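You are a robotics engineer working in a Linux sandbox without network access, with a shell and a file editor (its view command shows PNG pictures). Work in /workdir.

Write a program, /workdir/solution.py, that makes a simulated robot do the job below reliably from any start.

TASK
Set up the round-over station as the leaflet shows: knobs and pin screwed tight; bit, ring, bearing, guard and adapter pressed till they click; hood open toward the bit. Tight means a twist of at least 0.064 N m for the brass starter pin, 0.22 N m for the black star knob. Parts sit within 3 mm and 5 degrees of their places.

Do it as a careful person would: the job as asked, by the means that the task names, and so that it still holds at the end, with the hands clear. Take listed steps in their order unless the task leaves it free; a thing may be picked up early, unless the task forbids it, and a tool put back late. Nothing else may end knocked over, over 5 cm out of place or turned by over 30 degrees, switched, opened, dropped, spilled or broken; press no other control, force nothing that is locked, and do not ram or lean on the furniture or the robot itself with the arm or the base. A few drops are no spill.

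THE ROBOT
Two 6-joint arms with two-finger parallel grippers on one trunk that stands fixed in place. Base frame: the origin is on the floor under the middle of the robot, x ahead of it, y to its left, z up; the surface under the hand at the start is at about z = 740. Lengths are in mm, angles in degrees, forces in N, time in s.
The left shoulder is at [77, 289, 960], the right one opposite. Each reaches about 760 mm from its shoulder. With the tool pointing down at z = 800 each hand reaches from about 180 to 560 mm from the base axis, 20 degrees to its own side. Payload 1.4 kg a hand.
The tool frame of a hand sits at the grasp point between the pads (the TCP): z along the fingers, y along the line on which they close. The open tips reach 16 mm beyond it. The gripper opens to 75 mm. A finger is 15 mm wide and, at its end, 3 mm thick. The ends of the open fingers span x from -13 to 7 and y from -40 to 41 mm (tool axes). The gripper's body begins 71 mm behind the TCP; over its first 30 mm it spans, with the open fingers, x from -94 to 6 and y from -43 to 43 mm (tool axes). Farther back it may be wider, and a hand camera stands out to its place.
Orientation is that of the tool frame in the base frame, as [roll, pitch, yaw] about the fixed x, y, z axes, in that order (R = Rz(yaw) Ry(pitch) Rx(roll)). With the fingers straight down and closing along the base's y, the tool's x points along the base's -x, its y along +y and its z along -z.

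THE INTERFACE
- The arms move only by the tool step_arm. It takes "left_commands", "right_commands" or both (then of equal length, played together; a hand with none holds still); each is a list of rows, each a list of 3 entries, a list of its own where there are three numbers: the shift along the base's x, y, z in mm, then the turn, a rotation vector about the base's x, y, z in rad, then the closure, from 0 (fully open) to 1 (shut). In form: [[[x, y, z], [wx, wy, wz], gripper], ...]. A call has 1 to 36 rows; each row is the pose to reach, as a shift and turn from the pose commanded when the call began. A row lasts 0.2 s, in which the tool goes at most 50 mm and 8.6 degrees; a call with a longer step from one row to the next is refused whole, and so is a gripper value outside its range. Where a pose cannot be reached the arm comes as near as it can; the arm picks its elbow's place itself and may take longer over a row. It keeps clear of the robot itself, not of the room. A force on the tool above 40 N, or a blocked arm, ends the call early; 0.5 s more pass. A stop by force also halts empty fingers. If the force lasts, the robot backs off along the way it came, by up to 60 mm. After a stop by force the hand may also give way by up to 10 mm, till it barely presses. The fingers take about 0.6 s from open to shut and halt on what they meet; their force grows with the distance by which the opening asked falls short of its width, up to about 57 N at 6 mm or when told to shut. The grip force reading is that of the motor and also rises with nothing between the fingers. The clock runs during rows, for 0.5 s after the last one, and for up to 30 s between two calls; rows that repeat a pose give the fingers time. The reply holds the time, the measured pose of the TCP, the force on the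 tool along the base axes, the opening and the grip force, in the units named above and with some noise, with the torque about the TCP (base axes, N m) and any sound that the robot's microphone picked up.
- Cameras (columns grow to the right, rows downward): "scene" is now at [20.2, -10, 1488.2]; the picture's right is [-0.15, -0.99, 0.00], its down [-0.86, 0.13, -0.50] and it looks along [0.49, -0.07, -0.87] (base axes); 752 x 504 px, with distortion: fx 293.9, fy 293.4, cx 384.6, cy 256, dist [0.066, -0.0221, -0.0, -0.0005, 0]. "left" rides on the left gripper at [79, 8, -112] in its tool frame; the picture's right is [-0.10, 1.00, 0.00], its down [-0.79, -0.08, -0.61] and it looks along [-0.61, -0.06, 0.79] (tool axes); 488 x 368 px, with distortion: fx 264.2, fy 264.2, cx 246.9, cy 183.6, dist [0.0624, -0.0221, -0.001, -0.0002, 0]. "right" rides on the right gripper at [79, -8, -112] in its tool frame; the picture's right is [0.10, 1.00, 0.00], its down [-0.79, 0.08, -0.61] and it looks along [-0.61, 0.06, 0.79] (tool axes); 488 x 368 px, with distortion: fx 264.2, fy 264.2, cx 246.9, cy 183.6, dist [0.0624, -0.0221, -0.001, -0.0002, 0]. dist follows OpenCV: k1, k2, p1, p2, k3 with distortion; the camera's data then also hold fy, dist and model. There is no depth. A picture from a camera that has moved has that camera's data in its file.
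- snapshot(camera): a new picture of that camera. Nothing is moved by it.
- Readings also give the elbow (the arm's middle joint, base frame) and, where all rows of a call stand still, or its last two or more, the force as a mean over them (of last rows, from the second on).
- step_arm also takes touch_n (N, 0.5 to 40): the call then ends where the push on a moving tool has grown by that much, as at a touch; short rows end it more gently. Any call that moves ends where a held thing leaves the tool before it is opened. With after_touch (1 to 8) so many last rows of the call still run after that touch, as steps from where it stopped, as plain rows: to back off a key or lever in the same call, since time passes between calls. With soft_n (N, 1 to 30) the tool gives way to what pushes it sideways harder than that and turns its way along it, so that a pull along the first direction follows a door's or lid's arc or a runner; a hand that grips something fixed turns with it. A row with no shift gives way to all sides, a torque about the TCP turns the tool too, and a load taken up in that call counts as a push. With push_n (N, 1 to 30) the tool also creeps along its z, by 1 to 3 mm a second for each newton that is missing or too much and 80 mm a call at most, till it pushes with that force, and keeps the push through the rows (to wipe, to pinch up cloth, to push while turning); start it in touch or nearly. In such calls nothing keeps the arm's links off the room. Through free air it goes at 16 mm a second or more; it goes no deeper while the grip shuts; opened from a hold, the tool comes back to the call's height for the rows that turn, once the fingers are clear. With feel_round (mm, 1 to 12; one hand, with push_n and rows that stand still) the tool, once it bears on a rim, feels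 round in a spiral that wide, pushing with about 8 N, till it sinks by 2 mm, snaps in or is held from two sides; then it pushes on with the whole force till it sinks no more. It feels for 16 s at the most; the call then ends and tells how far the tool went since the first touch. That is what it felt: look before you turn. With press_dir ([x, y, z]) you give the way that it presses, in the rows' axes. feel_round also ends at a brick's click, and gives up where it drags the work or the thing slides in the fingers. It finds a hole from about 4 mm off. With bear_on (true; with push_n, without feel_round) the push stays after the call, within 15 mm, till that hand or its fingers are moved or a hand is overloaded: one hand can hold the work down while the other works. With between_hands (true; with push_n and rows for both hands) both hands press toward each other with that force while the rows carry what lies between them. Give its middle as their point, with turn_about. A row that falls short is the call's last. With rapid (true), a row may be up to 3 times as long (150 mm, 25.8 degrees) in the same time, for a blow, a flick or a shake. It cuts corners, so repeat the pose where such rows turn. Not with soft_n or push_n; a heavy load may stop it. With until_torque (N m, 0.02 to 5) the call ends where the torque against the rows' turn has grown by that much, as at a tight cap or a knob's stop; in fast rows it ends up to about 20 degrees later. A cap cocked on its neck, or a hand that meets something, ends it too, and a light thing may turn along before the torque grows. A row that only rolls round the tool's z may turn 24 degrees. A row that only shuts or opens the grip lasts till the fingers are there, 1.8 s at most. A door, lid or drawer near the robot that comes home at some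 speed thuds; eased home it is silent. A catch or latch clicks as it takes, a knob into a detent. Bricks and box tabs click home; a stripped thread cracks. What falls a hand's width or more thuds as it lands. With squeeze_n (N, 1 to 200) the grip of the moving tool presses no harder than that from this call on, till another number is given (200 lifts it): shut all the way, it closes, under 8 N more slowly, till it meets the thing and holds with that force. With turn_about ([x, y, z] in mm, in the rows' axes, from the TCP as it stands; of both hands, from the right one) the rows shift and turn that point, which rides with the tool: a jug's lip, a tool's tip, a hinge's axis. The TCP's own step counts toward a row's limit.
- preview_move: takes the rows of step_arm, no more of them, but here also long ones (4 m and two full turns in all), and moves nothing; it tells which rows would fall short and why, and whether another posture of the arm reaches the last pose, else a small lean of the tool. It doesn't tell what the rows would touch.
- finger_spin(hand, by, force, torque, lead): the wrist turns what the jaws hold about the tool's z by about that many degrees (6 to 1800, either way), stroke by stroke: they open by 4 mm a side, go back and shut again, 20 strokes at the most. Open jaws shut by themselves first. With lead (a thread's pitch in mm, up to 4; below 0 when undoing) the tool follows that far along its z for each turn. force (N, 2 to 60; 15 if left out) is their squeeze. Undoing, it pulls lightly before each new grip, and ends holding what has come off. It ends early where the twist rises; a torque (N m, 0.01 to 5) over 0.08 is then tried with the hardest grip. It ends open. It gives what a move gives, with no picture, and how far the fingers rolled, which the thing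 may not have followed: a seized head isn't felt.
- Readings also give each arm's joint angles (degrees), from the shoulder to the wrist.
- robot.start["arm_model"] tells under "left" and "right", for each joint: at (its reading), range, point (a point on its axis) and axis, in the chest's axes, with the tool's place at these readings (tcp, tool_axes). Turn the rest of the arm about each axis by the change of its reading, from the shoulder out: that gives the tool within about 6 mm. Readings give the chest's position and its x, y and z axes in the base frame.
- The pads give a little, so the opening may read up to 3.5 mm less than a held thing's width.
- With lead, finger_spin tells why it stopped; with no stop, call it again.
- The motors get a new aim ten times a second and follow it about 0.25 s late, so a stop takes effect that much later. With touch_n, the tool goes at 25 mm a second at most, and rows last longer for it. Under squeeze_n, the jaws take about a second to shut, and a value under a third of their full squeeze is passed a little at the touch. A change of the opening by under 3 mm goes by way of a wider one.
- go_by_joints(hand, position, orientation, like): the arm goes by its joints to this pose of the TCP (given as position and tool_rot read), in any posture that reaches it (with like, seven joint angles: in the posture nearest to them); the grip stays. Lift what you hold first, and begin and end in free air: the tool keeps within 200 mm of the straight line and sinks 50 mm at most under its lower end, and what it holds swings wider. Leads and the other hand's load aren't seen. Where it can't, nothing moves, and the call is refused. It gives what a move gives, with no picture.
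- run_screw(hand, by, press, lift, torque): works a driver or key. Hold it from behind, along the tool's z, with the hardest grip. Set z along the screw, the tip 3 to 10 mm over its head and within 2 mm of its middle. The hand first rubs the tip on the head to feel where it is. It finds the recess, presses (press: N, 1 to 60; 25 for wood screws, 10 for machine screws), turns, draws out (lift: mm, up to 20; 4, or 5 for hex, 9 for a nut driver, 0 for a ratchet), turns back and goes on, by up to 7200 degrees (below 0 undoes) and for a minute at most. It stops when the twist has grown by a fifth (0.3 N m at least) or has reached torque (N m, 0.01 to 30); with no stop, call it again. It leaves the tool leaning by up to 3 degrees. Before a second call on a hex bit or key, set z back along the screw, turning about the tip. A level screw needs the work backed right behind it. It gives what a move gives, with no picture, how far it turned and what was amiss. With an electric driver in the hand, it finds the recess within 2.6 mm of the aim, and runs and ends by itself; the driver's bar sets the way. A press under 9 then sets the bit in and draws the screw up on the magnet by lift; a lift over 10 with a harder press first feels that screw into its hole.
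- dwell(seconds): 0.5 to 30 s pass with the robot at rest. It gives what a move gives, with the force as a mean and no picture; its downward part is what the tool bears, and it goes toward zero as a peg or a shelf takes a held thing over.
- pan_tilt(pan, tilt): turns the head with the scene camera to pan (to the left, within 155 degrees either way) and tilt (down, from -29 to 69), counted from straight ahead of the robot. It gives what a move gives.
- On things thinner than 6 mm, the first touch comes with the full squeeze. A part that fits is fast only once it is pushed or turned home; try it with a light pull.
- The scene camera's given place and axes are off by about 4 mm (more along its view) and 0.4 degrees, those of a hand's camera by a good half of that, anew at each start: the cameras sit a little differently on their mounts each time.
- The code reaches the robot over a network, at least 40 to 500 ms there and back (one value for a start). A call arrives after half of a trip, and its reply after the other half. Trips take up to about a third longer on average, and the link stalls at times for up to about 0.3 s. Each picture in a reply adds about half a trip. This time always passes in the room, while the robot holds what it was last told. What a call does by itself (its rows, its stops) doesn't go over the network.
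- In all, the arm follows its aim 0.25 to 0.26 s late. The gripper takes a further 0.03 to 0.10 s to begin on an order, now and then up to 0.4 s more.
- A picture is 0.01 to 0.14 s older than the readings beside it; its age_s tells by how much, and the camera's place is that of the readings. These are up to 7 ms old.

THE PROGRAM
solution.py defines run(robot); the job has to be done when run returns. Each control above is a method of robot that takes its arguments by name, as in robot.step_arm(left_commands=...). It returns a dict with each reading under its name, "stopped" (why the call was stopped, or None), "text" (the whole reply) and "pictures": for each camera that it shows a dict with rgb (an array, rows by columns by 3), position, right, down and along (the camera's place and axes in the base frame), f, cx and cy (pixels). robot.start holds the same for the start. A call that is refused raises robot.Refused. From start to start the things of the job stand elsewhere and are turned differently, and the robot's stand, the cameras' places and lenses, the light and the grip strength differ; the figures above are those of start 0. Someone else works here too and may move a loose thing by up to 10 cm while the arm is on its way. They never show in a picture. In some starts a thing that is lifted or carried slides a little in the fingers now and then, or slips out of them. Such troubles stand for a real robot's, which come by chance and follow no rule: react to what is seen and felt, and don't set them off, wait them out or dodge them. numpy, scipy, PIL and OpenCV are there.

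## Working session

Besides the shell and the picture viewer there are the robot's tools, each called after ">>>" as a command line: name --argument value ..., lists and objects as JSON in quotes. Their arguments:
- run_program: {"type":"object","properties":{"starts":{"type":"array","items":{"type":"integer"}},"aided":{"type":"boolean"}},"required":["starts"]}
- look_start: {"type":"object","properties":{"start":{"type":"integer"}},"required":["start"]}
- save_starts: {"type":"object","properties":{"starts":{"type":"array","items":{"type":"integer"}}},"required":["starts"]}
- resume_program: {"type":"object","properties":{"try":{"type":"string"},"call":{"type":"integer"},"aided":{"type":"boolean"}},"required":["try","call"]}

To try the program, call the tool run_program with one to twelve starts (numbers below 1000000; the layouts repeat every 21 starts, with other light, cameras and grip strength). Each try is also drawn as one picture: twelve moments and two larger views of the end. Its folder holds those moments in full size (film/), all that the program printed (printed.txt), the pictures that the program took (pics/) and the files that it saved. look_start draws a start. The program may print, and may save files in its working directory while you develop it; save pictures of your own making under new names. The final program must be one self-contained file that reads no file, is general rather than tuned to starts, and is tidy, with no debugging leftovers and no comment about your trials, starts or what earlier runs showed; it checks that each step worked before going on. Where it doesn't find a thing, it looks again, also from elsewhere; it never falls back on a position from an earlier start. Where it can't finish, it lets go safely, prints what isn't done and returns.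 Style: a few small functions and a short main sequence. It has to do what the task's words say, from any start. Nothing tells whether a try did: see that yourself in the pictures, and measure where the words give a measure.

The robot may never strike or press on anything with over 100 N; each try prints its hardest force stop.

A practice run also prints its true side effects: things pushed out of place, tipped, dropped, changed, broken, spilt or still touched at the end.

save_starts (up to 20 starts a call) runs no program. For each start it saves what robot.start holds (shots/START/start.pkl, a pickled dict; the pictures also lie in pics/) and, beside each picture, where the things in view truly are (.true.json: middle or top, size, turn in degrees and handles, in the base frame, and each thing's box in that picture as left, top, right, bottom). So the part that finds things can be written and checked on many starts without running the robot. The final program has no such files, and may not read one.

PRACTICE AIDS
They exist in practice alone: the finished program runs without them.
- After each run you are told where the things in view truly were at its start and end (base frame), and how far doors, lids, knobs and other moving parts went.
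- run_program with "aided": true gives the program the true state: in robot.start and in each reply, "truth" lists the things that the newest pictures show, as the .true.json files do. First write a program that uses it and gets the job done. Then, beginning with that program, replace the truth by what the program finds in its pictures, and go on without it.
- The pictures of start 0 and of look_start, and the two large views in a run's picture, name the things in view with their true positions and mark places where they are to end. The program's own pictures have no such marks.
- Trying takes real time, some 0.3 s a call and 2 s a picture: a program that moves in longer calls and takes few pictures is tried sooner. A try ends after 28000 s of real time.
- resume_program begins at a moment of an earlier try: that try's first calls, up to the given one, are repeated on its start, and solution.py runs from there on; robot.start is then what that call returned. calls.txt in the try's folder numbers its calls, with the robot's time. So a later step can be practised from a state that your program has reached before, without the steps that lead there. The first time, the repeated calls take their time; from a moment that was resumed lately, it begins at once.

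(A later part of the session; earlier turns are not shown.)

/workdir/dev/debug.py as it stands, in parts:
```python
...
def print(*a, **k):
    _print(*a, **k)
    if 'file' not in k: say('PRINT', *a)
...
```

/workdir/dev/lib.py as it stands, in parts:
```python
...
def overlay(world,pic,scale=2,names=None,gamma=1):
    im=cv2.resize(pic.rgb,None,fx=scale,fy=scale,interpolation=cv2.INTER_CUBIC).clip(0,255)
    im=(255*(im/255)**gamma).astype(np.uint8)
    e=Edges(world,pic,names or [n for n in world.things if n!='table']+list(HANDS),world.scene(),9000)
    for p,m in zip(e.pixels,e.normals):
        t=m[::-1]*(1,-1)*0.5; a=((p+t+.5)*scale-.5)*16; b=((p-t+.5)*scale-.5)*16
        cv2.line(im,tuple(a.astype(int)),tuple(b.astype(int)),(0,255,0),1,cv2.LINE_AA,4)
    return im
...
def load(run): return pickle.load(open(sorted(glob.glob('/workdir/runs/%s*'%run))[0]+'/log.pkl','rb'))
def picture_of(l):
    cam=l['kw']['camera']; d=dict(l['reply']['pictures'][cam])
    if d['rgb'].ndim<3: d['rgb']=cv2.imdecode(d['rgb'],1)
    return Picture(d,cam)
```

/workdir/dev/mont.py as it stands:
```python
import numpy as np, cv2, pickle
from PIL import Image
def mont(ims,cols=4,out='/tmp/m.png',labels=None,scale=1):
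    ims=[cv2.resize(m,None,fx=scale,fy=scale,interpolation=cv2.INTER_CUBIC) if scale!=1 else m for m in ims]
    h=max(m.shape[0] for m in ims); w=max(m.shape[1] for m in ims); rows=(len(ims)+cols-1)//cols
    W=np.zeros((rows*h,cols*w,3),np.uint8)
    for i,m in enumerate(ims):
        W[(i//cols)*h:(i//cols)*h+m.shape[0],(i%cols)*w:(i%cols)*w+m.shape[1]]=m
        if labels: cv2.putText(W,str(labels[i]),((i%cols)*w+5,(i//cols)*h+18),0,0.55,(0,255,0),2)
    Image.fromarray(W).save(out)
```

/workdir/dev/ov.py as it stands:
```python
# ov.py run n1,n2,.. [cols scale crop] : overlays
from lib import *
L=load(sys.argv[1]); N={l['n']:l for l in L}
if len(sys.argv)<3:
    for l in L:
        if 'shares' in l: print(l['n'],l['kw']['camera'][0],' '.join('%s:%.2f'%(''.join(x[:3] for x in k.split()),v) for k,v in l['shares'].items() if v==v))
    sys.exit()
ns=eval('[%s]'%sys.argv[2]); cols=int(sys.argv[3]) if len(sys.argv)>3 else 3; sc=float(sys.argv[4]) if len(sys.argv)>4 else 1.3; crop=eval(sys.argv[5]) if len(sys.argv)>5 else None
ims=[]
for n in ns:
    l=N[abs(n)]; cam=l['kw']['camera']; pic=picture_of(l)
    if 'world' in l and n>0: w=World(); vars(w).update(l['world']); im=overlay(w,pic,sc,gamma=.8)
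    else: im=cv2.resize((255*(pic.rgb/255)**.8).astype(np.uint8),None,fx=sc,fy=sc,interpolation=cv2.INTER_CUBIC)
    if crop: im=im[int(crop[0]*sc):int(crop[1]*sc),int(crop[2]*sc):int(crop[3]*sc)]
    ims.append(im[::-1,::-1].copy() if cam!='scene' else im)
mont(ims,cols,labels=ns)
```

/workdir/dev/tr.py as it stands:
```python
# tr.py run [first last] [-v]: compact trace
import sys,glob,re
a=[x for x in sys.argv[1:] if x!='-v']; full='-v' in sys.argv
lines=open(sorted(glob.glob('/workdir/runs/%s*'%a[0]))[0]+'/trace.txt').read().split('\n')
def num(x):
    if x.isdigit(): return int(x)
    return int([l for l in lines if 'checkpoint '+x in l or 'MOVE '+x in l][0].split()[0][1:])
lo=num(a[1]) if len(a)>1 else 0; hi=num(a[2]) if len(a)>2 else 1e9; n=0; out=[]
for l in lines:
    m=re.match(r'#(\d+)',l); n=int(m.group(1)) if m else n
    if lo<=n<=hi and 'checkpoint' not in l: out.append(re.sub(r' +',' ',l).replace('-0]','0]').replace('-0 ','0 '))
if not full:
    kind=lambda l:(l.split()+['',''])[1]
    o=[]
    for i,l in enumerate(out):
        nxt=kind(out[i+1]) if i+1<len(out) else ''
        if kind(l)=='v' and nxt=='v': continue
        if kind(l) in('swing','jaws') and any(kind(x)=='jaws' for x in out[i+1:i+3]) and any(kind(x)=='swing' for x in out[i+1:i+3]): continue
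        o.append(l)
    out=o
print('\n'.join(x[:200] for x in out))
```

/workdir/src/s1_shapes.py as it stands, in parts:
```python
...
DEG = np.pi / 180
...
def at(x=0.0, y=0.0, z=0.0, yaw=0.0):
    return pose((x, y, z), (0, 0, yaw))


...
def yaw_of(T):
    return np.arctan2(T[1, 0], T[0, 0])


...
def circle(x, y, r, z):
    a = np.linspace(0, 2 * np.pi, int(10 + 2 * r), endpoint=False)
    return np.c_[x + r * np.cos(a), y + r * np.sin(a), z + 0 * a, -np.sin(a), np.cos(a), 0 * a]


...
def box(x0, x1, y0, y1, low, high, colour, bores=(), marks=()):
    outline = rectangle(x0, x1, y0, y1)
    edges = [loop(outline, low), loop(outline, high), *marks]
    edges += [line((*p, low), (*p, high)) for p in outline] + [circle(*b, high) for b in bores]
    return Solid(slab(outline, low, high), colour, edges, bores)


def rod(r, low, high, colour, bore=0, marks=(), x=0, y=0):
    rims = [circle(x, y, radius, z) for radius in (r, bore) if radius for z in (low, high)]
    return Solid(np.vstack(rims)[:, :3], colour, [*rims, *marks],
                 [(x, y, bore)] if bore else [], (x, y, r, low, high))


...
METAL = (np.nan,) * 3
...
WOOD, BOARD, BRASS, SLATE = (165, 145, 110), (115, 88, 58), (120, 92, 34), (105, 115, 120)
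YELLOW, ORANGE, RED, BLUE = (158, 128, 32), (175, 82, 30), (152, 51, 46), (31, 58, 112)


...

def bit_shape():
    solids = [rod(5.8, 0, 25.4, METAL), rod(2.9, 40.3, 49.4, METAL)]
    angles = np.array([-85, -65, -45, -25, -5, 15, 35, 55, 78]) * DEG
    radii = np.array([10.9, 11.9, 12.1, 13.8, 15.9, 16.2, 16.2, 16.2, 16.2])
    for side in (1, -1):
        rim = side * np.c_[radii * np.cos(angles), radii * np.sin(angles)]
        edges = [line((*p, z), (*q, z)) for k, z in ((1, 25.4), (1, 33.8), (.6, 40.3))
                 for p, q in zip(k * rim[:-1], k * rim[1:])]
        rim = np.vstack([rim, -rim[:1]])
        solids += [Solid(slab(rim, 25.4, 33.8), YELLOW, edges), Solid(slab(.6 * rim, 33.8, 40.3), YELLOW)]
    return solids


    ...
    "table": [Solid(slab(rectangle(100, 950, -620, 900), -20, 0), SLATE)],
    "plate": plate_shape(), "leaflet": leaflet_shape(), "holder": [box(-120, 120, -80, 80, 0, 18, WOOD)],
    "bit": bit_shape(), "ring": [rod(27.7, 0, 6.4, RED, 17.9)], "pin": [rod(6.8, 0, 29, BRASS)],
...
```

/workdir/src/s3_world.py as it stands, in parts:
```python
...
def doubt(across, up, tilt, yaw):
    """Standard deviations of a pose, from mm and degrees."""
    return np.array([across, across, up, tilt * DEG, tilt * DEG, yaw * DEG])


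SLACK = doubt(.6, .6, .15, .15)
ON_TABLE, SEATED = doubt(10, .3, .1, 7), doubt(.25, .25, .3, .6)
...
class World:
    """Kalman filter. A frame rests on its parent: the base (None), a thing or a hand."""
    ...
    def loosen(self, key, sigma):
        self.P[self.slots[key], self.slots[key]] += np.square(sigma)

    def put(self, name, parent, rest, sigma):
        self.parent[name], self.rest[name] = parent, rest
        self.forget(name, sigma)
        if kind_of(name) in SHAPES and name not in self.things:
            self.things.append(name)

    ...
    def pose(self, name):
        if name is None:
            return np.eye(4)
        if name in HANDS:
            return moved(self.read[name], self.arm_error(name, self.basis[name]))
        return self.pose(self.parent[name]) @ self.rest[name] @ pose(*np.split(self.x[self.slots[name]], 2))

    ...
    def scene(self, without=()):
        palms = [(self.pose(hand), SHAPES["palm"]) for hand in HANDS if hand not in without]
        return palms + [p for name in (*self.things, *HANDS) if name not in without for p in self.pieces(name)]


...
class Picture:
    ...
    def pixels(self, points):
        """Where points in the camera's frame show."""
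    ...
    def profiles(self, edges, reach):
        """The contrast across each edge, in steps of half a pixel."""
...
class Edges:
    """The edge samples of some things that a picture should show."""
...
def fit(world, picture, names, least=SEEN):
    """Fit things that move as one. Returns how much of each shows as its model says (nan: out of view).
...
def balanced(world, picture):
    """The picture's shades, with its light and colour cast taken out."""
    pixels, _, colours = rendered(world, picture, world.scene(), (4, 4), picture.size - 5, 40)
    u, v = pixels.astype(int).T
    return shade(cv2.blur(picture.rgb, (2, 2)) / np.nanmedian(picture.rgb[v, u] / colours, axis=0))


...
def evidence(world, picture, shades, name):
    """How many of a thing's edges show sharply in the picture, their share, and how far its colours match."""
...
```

```bash
cd /workdir/dev; python3 - <<'E'
import json,glob
for s in range(21):
    T={}
    for f in glob.glob('/workdir/shots/%d/pics/*.true.json'%s):
        for t in json.load(open(f))['things']: T[t['name']]=t
    print(s,[(n.split()[-1],T[n]['centre'][:2],(T[n]['yaw']+270)%360-180) for n in T if n.split()[-1] in('hood','adapter','fence','holder')])
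E
grep -h "search hood" ../runs/01[78]*/trace.txt | cut -c1-150; grep -h -B1 "heard snap" ../runs/01[78]*/trace.txt | grep -v "^--" | grep " v " | awk '{print $5,$NF}' | tr '\n' ';'
```

```text
0 [('fence', [552.0, -369.0], 94.0), ('hood', [360.0, -235.0], 12.0), ('adapter', [605.0, -148.0], -21.0), ('holder', [435.0, 254.0], 7.0)]
1 [('fence', [460.0, -452.0], 84.0), ('hood', [294.0, -234.0], -6.0), ('adapter', [547.0, -343.0], -28.0), ('holder', [419.0, 163.0], -4.0)]
2 [('fence', [508.0, -427.0], 88.0), ('hood', [359.0, -217.0], 20.0), ('adapter', [546.0, -312.0], 13.0)]
3 [('fence', [543.0, -368.0], 92.0), ('hood', [363.0, -249.0], 25.0), ('adapter', [626.0, -182.0], 27.0)]
4 [('fence', [522.0, -370.0], 90.0), ('hood', [327.0, -206.0], 13.0), ('holder', [513.0, 489.0], 0.0)]
5 [('fence', [394.0, -364.0], 89.0), ('hood', [343.0, -217.0], -24.0), ('adapter', [586.0, -214.0], -30.0)]
6 [('fence', [490.0, -395.0], 87.0), ('hood', [372.0, -245.0], -2.0), ('adapter', [515.0, -254.0], 21.0)]
7 [('fence', [447.0, -455.0], 92.0), ('hood', [284.0, -233.0], 8.0), ('adapter', [581.0, -327.0], 34.0)]
8 [('fence', [440.0, -359.0], 86.0), ('hood', [334.0, -231.0], 8.0), ('adapter', [486.0, -213.0], 0.0)]
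9 [('fence', [502.0, -358.0], 92.0), ('hood', [340.0, -217.0], -21.0), ('adapter', [520.0, -243.0], -2.0)]
10 [('fence', [469.0, -353.0], 86.0), ('hood', [325.0, -217.0], 8.0), ('adapter', [542.0, -208.0], -17.0)]
11 [('fence', [459.0, -352.0], 85.0), ('hood', [304.0, -208.0], 20.0), ('adapter', [541.0, -230.0], 21.0)]
12 [('fence', [488.0, -303.0], 85.0), ('hood', [459.0, -186.0], 2.0), ('adapter', [531.0, -182.0], 5.0)]
13 [('fence', [407.0, -376.0], 90.0), ('hood', [356.0, -246.0], -27.0), ('adapter', [509.0, -253.0], -23.0)]
14 [('fence', [491.0, -344.0], 88.0), ('hood', [392.0, -221.0], -32.0), ('adapter', [502.0, -243.0], 10.0)]
15 [('fence', [526.0, -481.0], 91.0), ('hood', [312.0, -231.0], -3.0), ('adapter', [562.0, -346.0], 32.0)]
16 [('fence', [524.0, -419.0], 97.0), ('hood', [339.0, -236.0], 35.0), ('adapter', [639.0, -262.0], -9.0)]
17 [('fence', [594.0, -415.0], 87.0), ('hood', [374.0, -218.0], -25.0)]
18 [('fence', [459.0, -357.0], 81.0), ('hood', [321.0, -216.0], 29.0), ('adapter', [544.0, -226.0], 5.0)]
19 [('fence', [497.0, -361.0], 83.0), ('hood', [314.0, -195.0], 36.0), ('adapter', [473.0, -251.0], -17.0)]
20 []
#4 search hood (297.1 -226.8 740.0 y-96.5 t0.0) <294 -234 767 y-6 t0> 0.22/y-95 0.22/y-97 0.21/y173 0.21/y174
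#444 search hood (297.8 -228.9 740.0 y175.7 t0.0) <294 -234 767 y-6 t0> 0.27/y175 0.24/y-92 0.24/y80 0.24/y85
#4 search hood (453.7 -186.0 740.0 y-179.1 t0.0) <459 -186 767 y2 t0> 0.23/y-179 0.23/y-1 0.23/y-179 0.23/y0
#4 search hood (310.4 -197.3 740.0 y-143.9 t0.0) <314 -195 767 y36 t0> 0.21/y-139 0.21/y39 0.21/y-139 0.20/y-145
#494 search hood (312.0 -195.9 740.0 y-55.9 t0.0) <314 -195 767 y36 t0> 0.22/y-55 0.21/y-145 0.21/y38 0.18/y127
#4 search hood (352.0 -209.5 740.0 y33.6 t0.0) <359 -217 767 y20 t0> 0.24/y32 0.24/y20 0.23/y-168 0.23/y31
#4 search hood (360.8 -231.7 740.0 y-80.3 t0.0) <360 -235 767 y12 t0> 151/0.87/0.82/y-81 145/0.85/0.83/y13 141/0.85/0.81/y6
#507 search hood (355.5 -232.4 740.1 y11.4 t0.0) <360 -235 767 y12 t0> 103/0.84/0.66/y11 87/0.82/0.67/y-168 63/0.73/0.67/y99
#4 search hood (454.1 -189.5 740.0 y-178.0 t0.0) <459 -186 767 y2 t0> 134/0.93/0.78/y-178 132/0.92/0.78/y-173 125/0.90/0.77/y95
#630 search hood (457.6 -186.5 739.9 y2.2 t0.0) <459 -186 767 y2 t0> 127/0.90/0.68/y2 88/0.86/0.62/y91 74/0.80/0.61/y-85
#4 search hood (336.4 -234.5 740.0 y35.9 t0.0) <339 -236 767 y35 t0> 129/0.90/0.69/y36 127/0.89/0.68/y35 119/0.91/0.64/y-55
#4 search hood (362.7 -212.6 740.0 y-158.9 t0.0) <359 -217 767 y20 t0> 138/0.87/0.82/y-159 136/0.87/0.83/y109 123/0.80/0.81/y26
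#476 search hood (364.3 -213.4 740.0 y-159.2 t0.0) <359 -217 767 y20 t0> 101/0.87/0.68/y-159 99/0.81/0.67/y-71 96/0.80/0.67/y-71
#3 search hood (360.5 -241.3 740.0 y26.6 t0.0) <363 -249 767 y25 t0> 172/0.96/0.76/y26 166/0.94/0.76/y27 153/0.93/0.75/y-65
#562 search hood (359.7 -247.1 740.0 y25.6 t0.0) <363 -249 767 y25 t0> 114/0.84/0.66/y26 101/0.80/0.67/y-66 90/0.79/0.68/y112
#4 search hood (321.1 -212.1 740.0 y14.8 t0.0) <327 -206 767 y13 t0> 144/0.88/0.77/y14 136/0.86/0.76/y-79 123/0.87/0.76/y104
#4 search hood (341.0 -215.5 740.0 y-115.9 t0.0) <343 -217 767 y-24 t0> 111/0.82/0.77/y-116 110/0.82/0.77/y-118 104/0.84/0.77/y64
#483 search hood (335.3 -220.0 740.1 y-25.9 t0.0) <343 -217 767 y-24 t0> 132/0.90/0.66/y-25 115/0.87/0.63/y60 111/0.89/0.65/y-118
#4 search hood (279.2 -240.5 740.0 y-82.2 t0.0) <284 -233 767 y8 t0> 130/0.92/0.62/y-81 130/0.91/0.64/y9 129/0.92/0.62/y-81
#483 search hood (281.4 -232.8 740.0 y7.8 t0.0) <284 -233 767 y8 t0> 154/0.95/0.71/y7 117/0.94/0.64/y-172 116/0.94/0.64/y-171
#4 search hood (329.2 -231.1 740.0 y-82.3 t0.0) <334 -231 767 y8 t0> 154/0.91/0.75/y-83 152/0.91/0.75/y9 130/0.88/0.77/y99
-0.5|-0.4 4];0.6|-0.2 2];0.6|0.1 2];2.5|0.0 8];1.6|-0.3 1];0.9|0.2 2];1.3|-0.1 0];1.4|-0.6 0];2.4|-0.2 0];0.8|0.0 1];1.2|-0.2 1];3.2|-0.2 -0];0.8|-0.2 1];0.2|-0.2 0];1.7|0.3 9];0.4|-0.5 1];0.2|-0.0 2];-1.0|0.4 3];-0.0|-0.2 0];1.4|0.2 1];1.5|0.7 1];0.4|-0.1 2];1.6|0.1 2];-0.4|0.1 5];0.1|-0.1 4];1.8|0.1 2];1.9|-0.1 1];0.5|-0.3 3];2.6|-1.7 1];1.0|-0.1 2];4.3|0.3 10];-0.2|0.0 1];0.8|-0.2 1];0.2|0.2 2];0.7|0.2 1];2.6|0.1 9];2.6|-0.0 1];1.6|-0.5 0];2.0|-0.0 1];
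```

```bash
cd /workdir/dev; cat > t2.py <<'E'
from lib import *
ims=[]
for run,n,true in (('017_start1',444,-6),('017_start19',494,36),('018_start0',507,12),('018_start12',630,2),('018_start2',476,20),('018_start3',562,25),('018_start5',483,-24),('018_start7',483,8)):
    l={l['n']:l for l in load(run)}[n]; pic=picture_of(l); w=World(); vars(w).update(l['world'])
    w.P=np.eye(len(w.x))*1e-8; w.loosen('right slack',SLACK); T0=w.pose('hood')
    T0=T0@at(yaw=np.round((true*DEG-yaw_of(T0))/(np.pi/2))*np.pi/2); out=[]
    w.put('hood',None,at(z=-1000),ON_TABLE); shades=balanced(w,pic)
    for k in range(4):
        x,P=w.x.copy(),w.P.copy()
        w.put('hood',None,T0@at(yaw=k*np.pi/2),doubt(2,.3,.1,2)); sh=fit(w,pic,['hood'],0)['hood']
        c,s,a=evidence(w,pic,shades,'hood'); out.append('%3d(%d %.2f %.2f|%.2f)'%(c*(2-1/(s+.01))*a,c,s,a,sh))
        if k==0 or (run=='018_start2' and k==2):
            e=Edges(w,pic,['hood'],w.scene()); e.steps*=0; pr,off=pic.profiles(e,4); c=pr[:,abs(off)<=1].max(1)-np.median(pr,1)
            im=cv2.resize((255*(pic.rgb/255)**.7).astype(np.uint8),None,fx=3,fy=3,interpolation=cv2.INTER_CUBIC)
            for p,cc in zip(e.pixels,c): cv2.circle(im,tuple((p*3+1).astype(int)),1,(0,255,0) if cc>3.5 else (255,0,0),-1)
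            m=(e.pixels.mean(0)*3).astype(int); ims.append(im[max(m[1]-200,0):max(m[1]-200,0)+400,m[0]-190:m[0]+190][::-1,::-1].copy())
        w.x,w.P=x,P
    print(run,*out)
mont(ims,3)
E
python3 t2.py
```

```text
017_start1 142(217 0.92 0.71|0.76)  98(178 0.85 0.66|0.74) 106(184 0.88 0.66|0.75)  99(179 0.86 0.66|0.71)
017_start19 131(216 0.87 0.70|0.76)  89(175 0.80 0.67|0.66)  93(177 0.82 0.67|0.77)  96(195 0.80 0.64|0.60)
018_start0 106(193 0.84 0.67|0.62)  85(161 0.81 0.68|0.56)  89(164 0.83 0.68|0.72)  74(153 0.77 0.68|0.63)
018_start12 125(206 0.89 0.68|0.73)  77(160 0.81 0.62|0.69)  93(173 0.88 0.62|0.80)  74(157 0.80 0.62|0.68)
018_start2 135(208 0.90 0.72|0.78)  95(170 0.85 0.67|0.75) 104(176 0.88 0.68|0.84) 105(196 0.82 0.67|0.75)
018_start3 111(209 0.84 0.65|0.65)  73(162 0.74 0.68|0.63)  89(176 0.79 0.67|0.68) 101(197 0.80 0.67|0.60)
018_start5 133(224 0.91 0.66|0.71) 116(213 0.88 0.62|0.63) 104(187 0.86 0.66|0.71) 111(193 0.89 0.65|0.68)
018_start7 152(226 0.95 0.71|0.85) 114(192 0.92 0.64|0.75) 118(194 0.94 0.65|0.92) 113(192 0.92 0.64|0.70)
```

View /tmp/m.png

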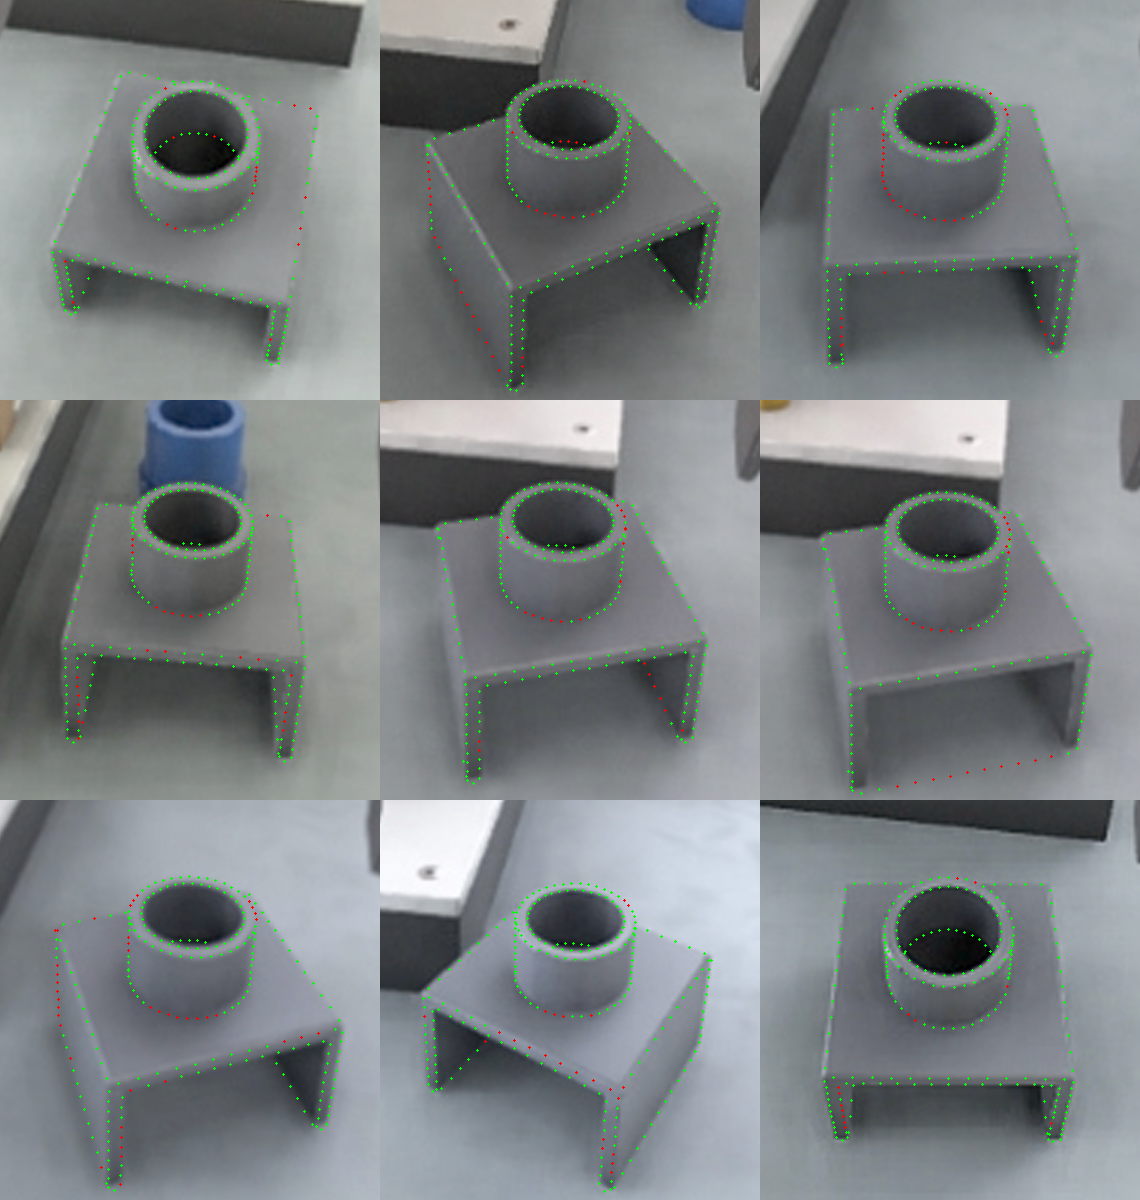

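```bash
cd /workdir/dev; python3 tr.py 018_start2 pin fence | grep -E "look" | head -5 | cut -c1-100; python3 tr.py 018_start16 pin fence | grep -E "look" | head -5 | cut -c1-100; cat mont.py; sed -n 1,15p slid.py
```

```text
#108 look plate 0.83 bearing 0.92 (492.9 -75.3 787.2 y-35.5 t0.2) <490 -80 791 y-38 t0>
#110 look plate nan pin 0.87 (406.5 238.2 758.1 y-18.0 t0.0) <405 235 769 y-18 t0>
#112 look plate nan pin 0.80 (406.3 238.0 758.1 y-18.0 t0.0) <405 235 769 y-18 t0>
#117 look plate nan pin 0.51 (406.5 238.5 791.1 y-18.0 t0.8) <406 235 799 y-19 t0>
#120 look plate 0.95 pin 0.77 (438.2 -142.1 819.7 y-48.2 t0.5) <435 -146 830 y-50 t1>
#107 look plate 0.80 bearing 0.88 (484.6 -77.4 787.1 y-47.9 t0.1) <490 -80 791 y-47 t0>
#109 look plate nan pin 0.85 (350.0 235.4 758.0 y-22.1 t0.1) <355 234 769 y-22 t0>
#112 look plate nan pin 0.82 (352.1 235.8 759.0 y-22.3 t0.2) <355 234 769 y-22 t0>
#119 look plate nan pin 0.72 (352.5 235.4 793.9 y-22.3 t0.4) <355 234 803 y-23 t1>
#122 look plate 0.93 pin 0.82 (429.3 -147.2 818.1 y-48.6 t0.9) <435 -149 829 y-50 t1>
import numpy as np, cv2, pickle
from PIL import Image
def mont(ims,cols=4,out='/tmp/m.png',labels=None,scale=1):
    ims=[cv2.resize(m,None,fx=scale,fy=scale,interpolation=cv2.INTER_CUBIC) if scale!=1 else m for m in ims]
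    h=max(m.shape[0] for m in ims); w=max(m.shape[1] for m in ims); rows=(len(ims)+cols-1)//cols
    W=np.zeros((rows*h,cols*w,3),np.uint8)
    for i,m in enumerate(ims):
        W[(i//cols)*h:(i//cols)*h+m.shape[0],(i%cols)*w:(i%cols)*w+m.shape[1]]=m
        if labels: cv2.putText(W,str(labels[i]),((i%cols)*w+5,(i//cols)*h+18),0,0.55,(0,255,0),2)
    Image.fromarray(W).save(out)
from lib import *
for d in sorted(glob.glob('/workdir/runs/%s*/log.pkl'%sys.argv[1])):
    L=pickle.load(open(d,'rb')); o=[]; last={}; ff=[]
    for l in L:
        r=l['reply']
        for h in HANDS:
            if r.get(h+'_finger_force',0)>45 : ff.append(r[h+'_finger_force'])
        if 'shares' not in l: continue
        w=World(); vars(w).update(l['world'])
        for n in w.things:
            if w.parent[n] in HANDS:
                T=inv(w.pose(w.parent[n]))@w.pose(n); key=(n,w.rest[n].tobytes()); T0=last.get(key,w.rest[n]); last[key]=T
                s=step_between(T0,T)
                if norm(s[:3])>2.5 or norm(s[3:])>3*DEG: o.append('#%d %s %s'%(l['n'],n.split()[-1][:4],(s/[1,1,1,DEG,DEG,DEG]).round().astype(int).tolist()))
    print(d.split('/')[3],'grip %d'%np.median(ff or [0]),'; '.join(o).replace(', ',' '))
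```

```bash
cd /workdir/dev; python3 ov.py 018_start5 "-706,706,-663,663,-387,387" 2 1.6
```

```text
(no output)
```

View /tmp/m.png

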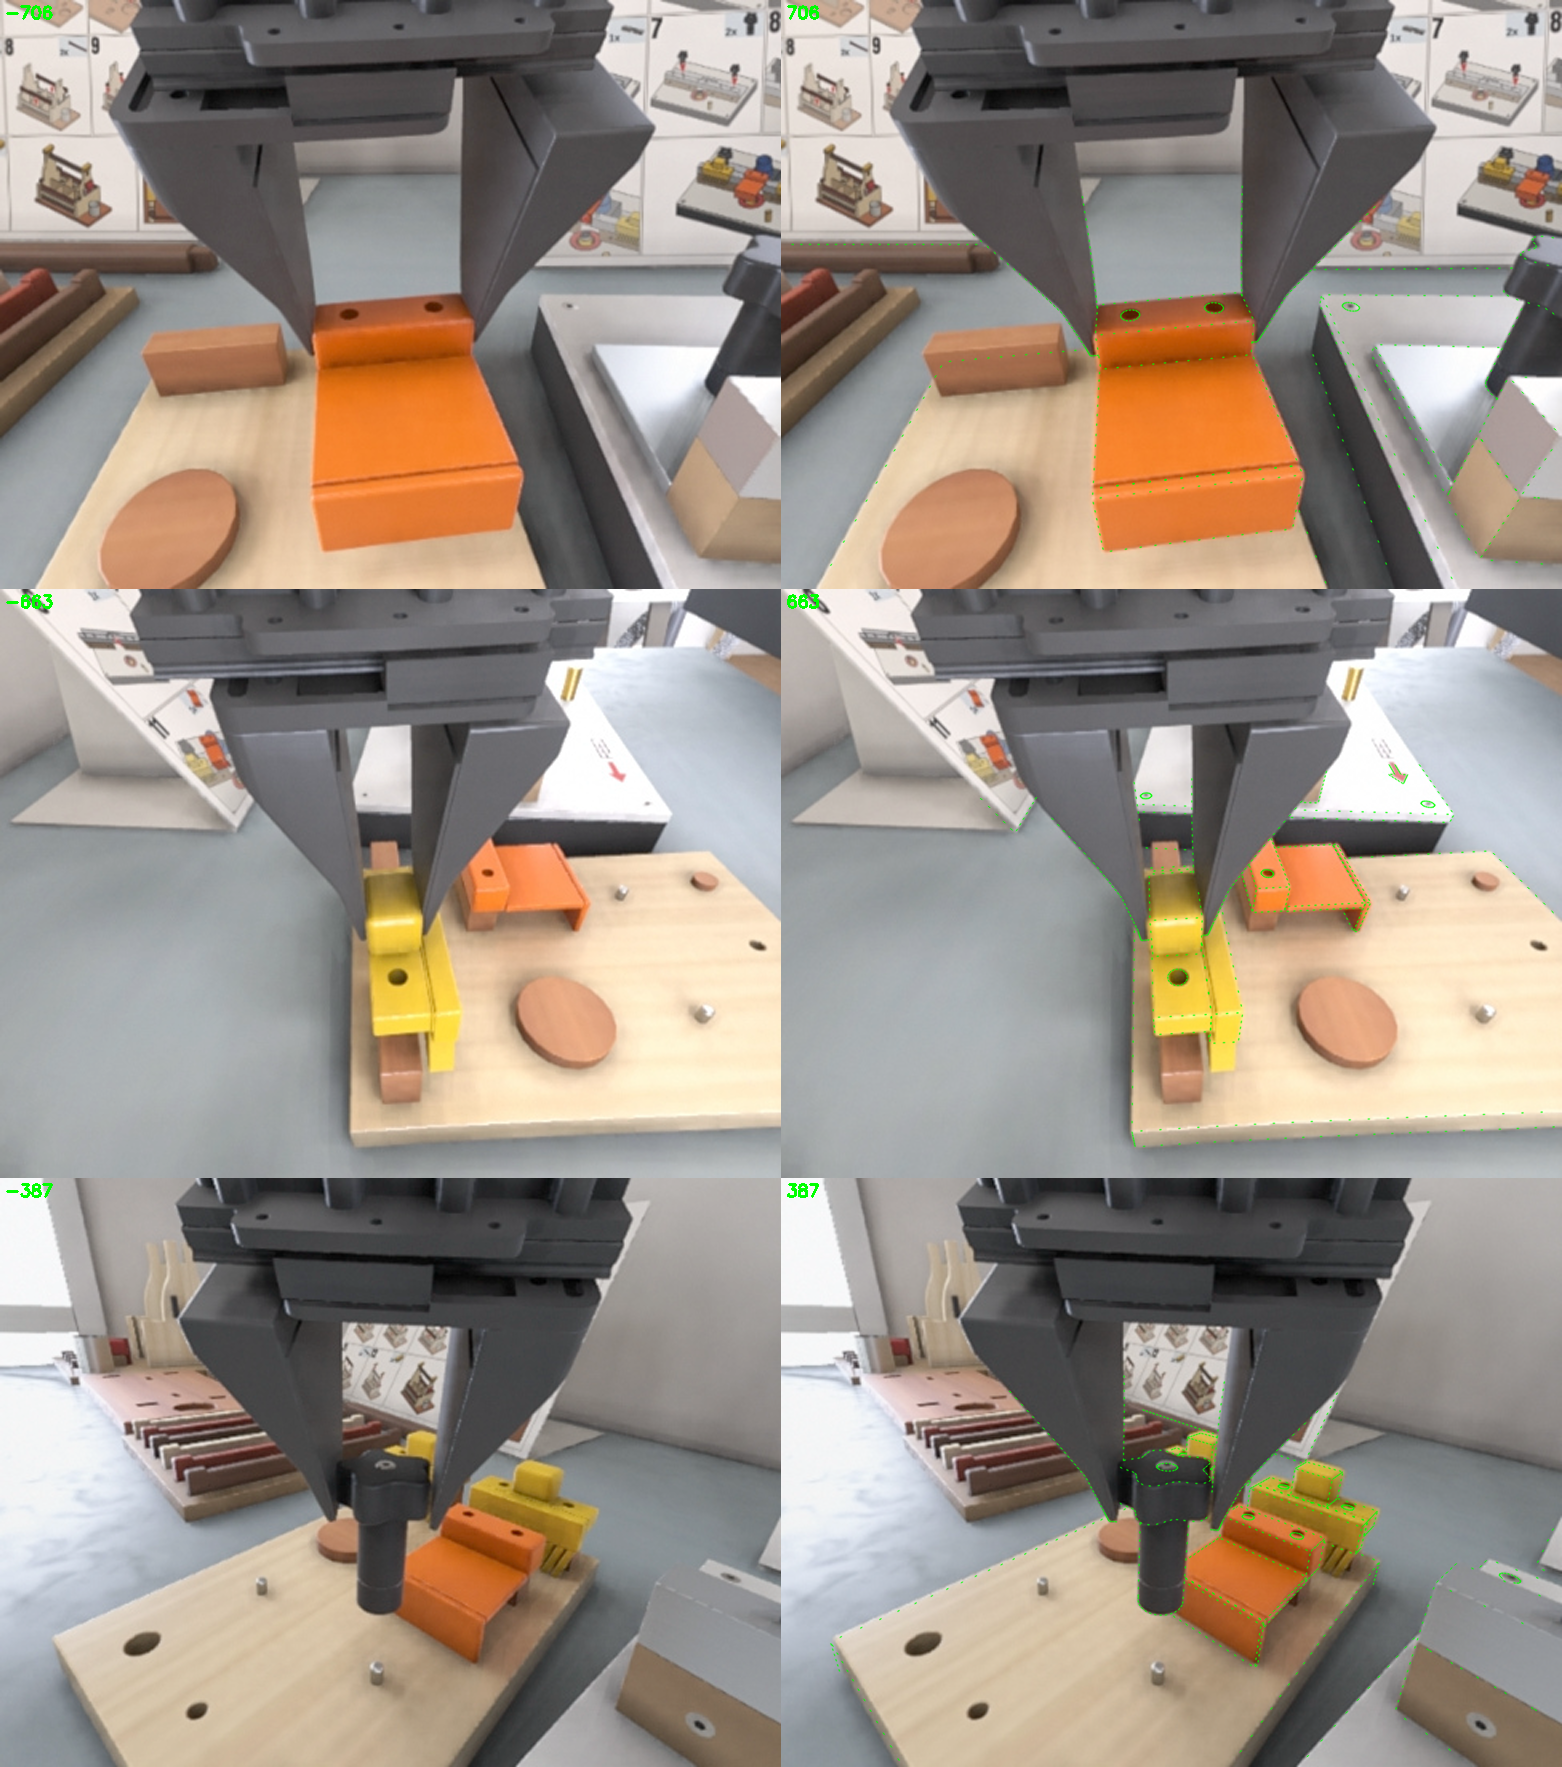

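```bash
cd /workdir; rm -rf dev/src_v2; cp -r src dev/src_v2; python3 - <<'E'
p='src/s1_shapes.py'; s=open(p).read()
s=s.replace('''def bit_shape():''','''def holder_shape():
    return [box(-120, 120, -80, 80, 0, 18, WOOD, [(-95, 48, 6.6), (-95, 0, 3.5)]),
            rod(22, 18, 26, CHERRY, x=23, y=40), rod(7, 18, 23.2, CHERRY, x=-95, y=-48),
            box(41.2, 53.2, -62.2, -18.2, 18, 38, CHERRY),
            *[box(93.3, 105.3, y - 30, y + 30, 18, 46, CHERRY) for y in (-41, 41)],
            *[rod(2.5, 18, 26, METAL, x=-41, y=y) for y in (-40, 40)]]


def bit_shape():''')
s=s.replace('"holder": [box(-120, 120, -80, 80, 0, 18, WOOD)],','"holder": holder_shape(),')
s=s.replace('''YELLOW, ORANGE, RED, BLUE = (158, 128, 32), (175, 82, 30), (152, 51, 46), (31, 58, 112)''','''YELLOW, ORANGE, RED, BLUE = (158, 128, 32), (175, 82, 30), (152, 51, 46), (31, 58, 112)
CHERRY = (145, 100, 72)''')
open(p,'w').write(s)
E
cd dev; cat > /tmp/h.py <<'E'
from lib import *
ims=[]
for n,crop in ((706,(180,368,0,244)),(663,(100,350,200,488)),(387,(150,368,20,400)),(701,(130,368,0,400))):
    l={l['n']:l for l in load('018_start5')}[n]; pic=picture_of(l); w=World(); vars(w).update(l['world'])
    w.P=np.eye(len(w.x))*1e-8; w.loosen('holder',doubt(1,1,.3,1)); print(fit(w,pic,['holder'],0))
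    im=overlay(w,pic,2.5,['holder'])[::-1,::-1]; ims.append(im[int(crop[0]*2.5):int(crop[1]*2.5),int(crop[2]*2.5):int(crop[3]*2.5)].copy())
mont(ims,2)
E
PYTHONPATH=. python3 /tmp/h.py
```

```text
Traceback (most recent call last):
  File "/tmp/h.py", line 1, in <module>
    from lib import *
  File "/workdir/dev/lib.py", line 4, in <module>
    for f in sorted(glob.glob('/workdir/src/s[0-9]*.py')): exec(compile(open(f).read(),f,'exec'))
                                                           ~~~~^^^^^^^^^^^^^^^^^^^^^^^^^^^^^^^^^^
  File "/workdir/src/s1_shapes.py", line 11, in <module>
    import cv2
ModuleNotFoundError: No module named 'cv2'
```

View /tmp/m.png

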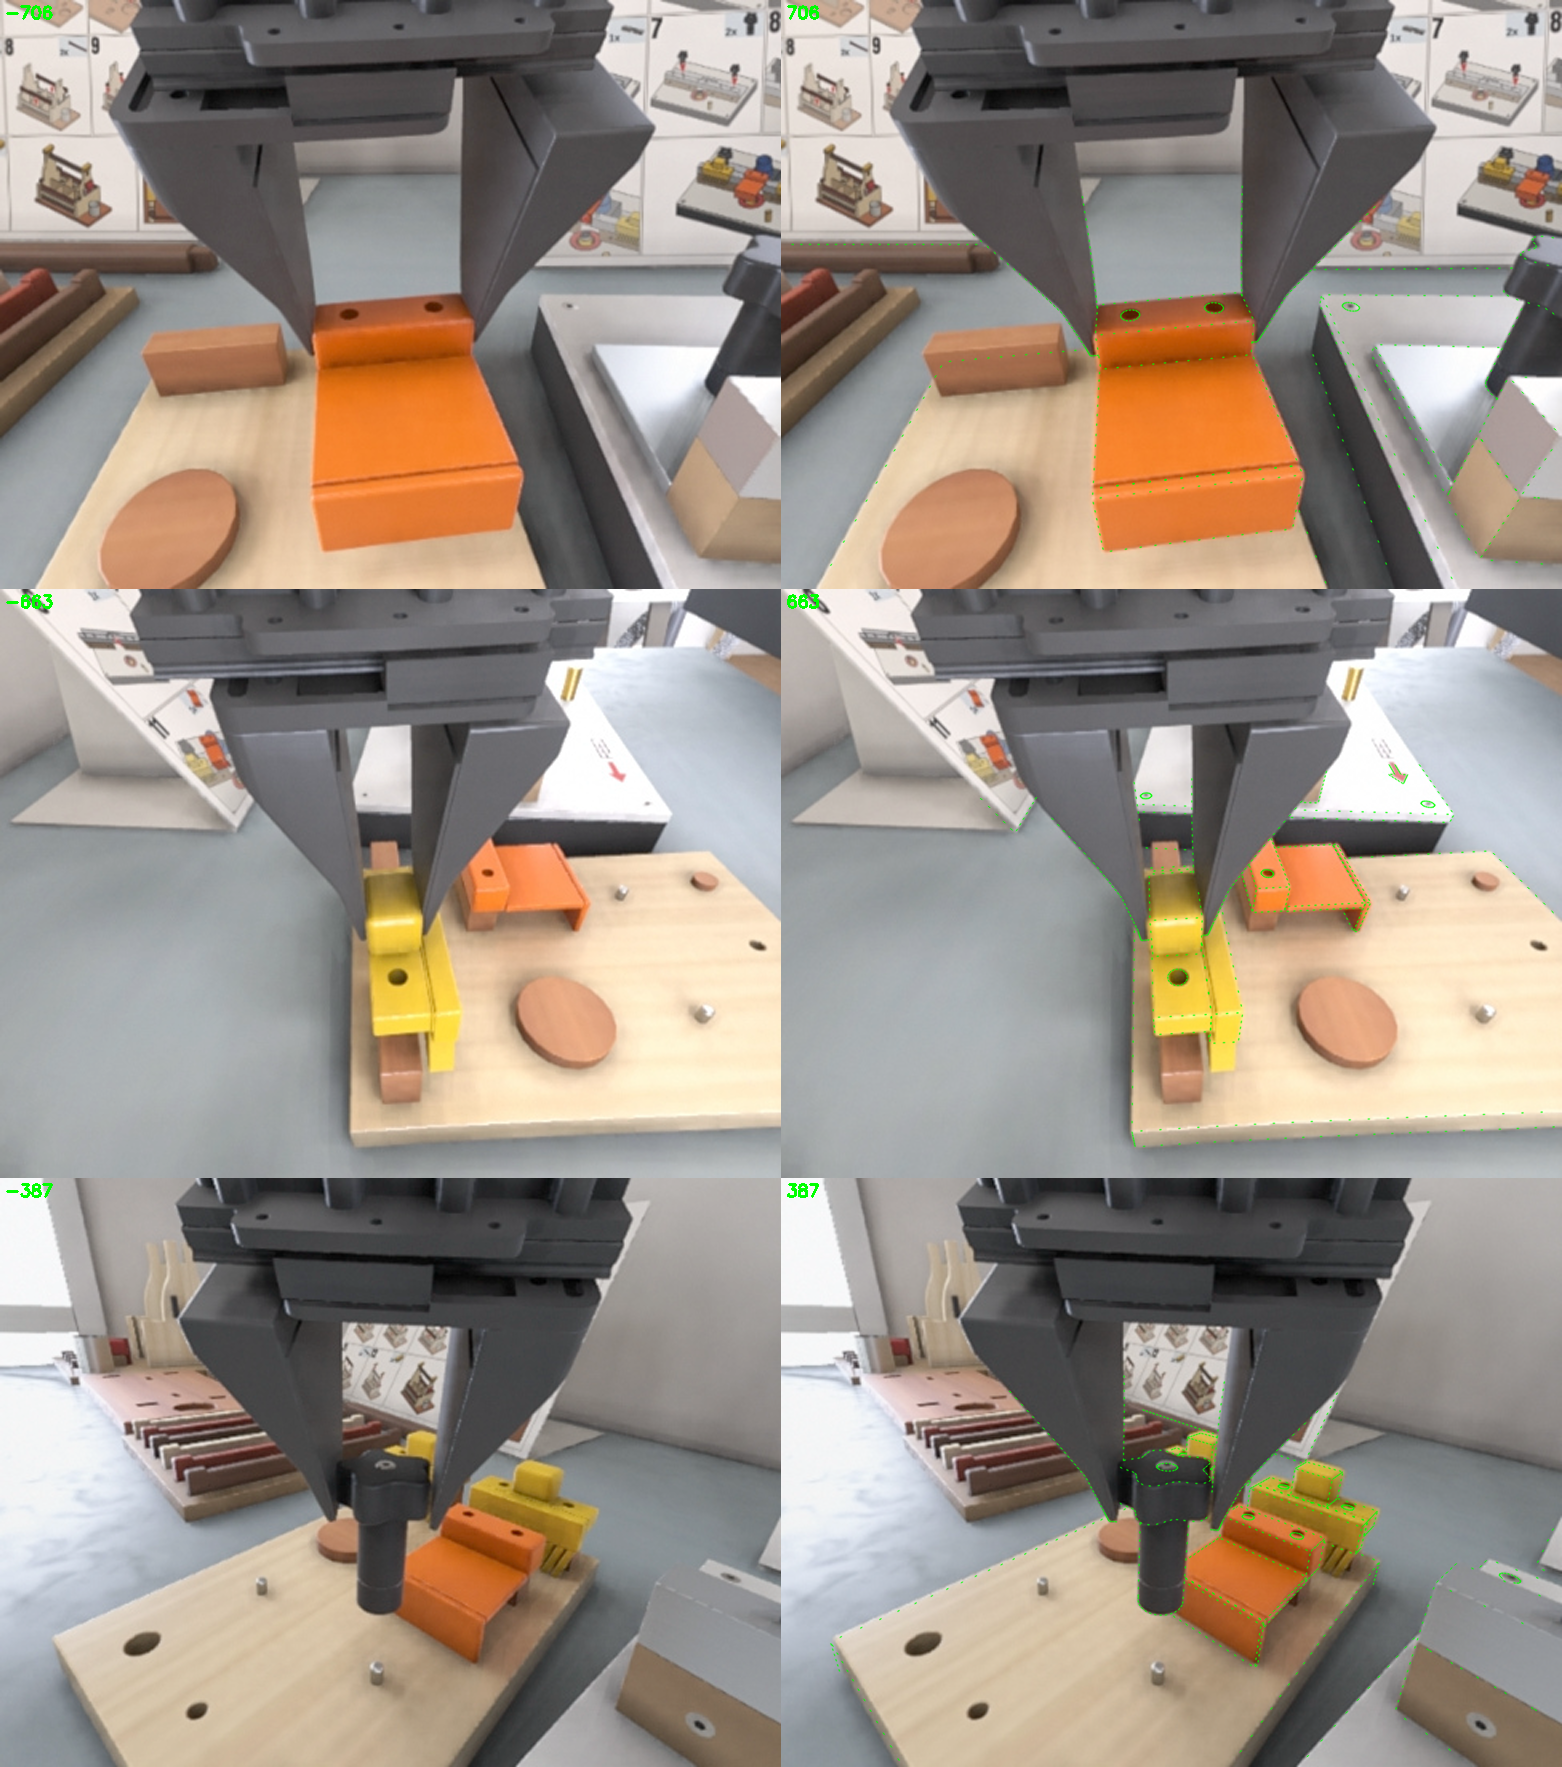

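```bash
cd /workdir/dev; cp /tmp/h.py h.py; python3 h.py && python3 -c "
from PIL import Image; im=Image.open('/tmp/m.png'); print(im.size)"
```

```text
{'holder': np.float64(0.7371794871794872)}
{'holder': np.float64(0.6965699208443272)}
{'holder': np.float64(0.7745901639344263)}
{'holder': np.float64(0.7397260273972602)}
(2000, 1250)
```

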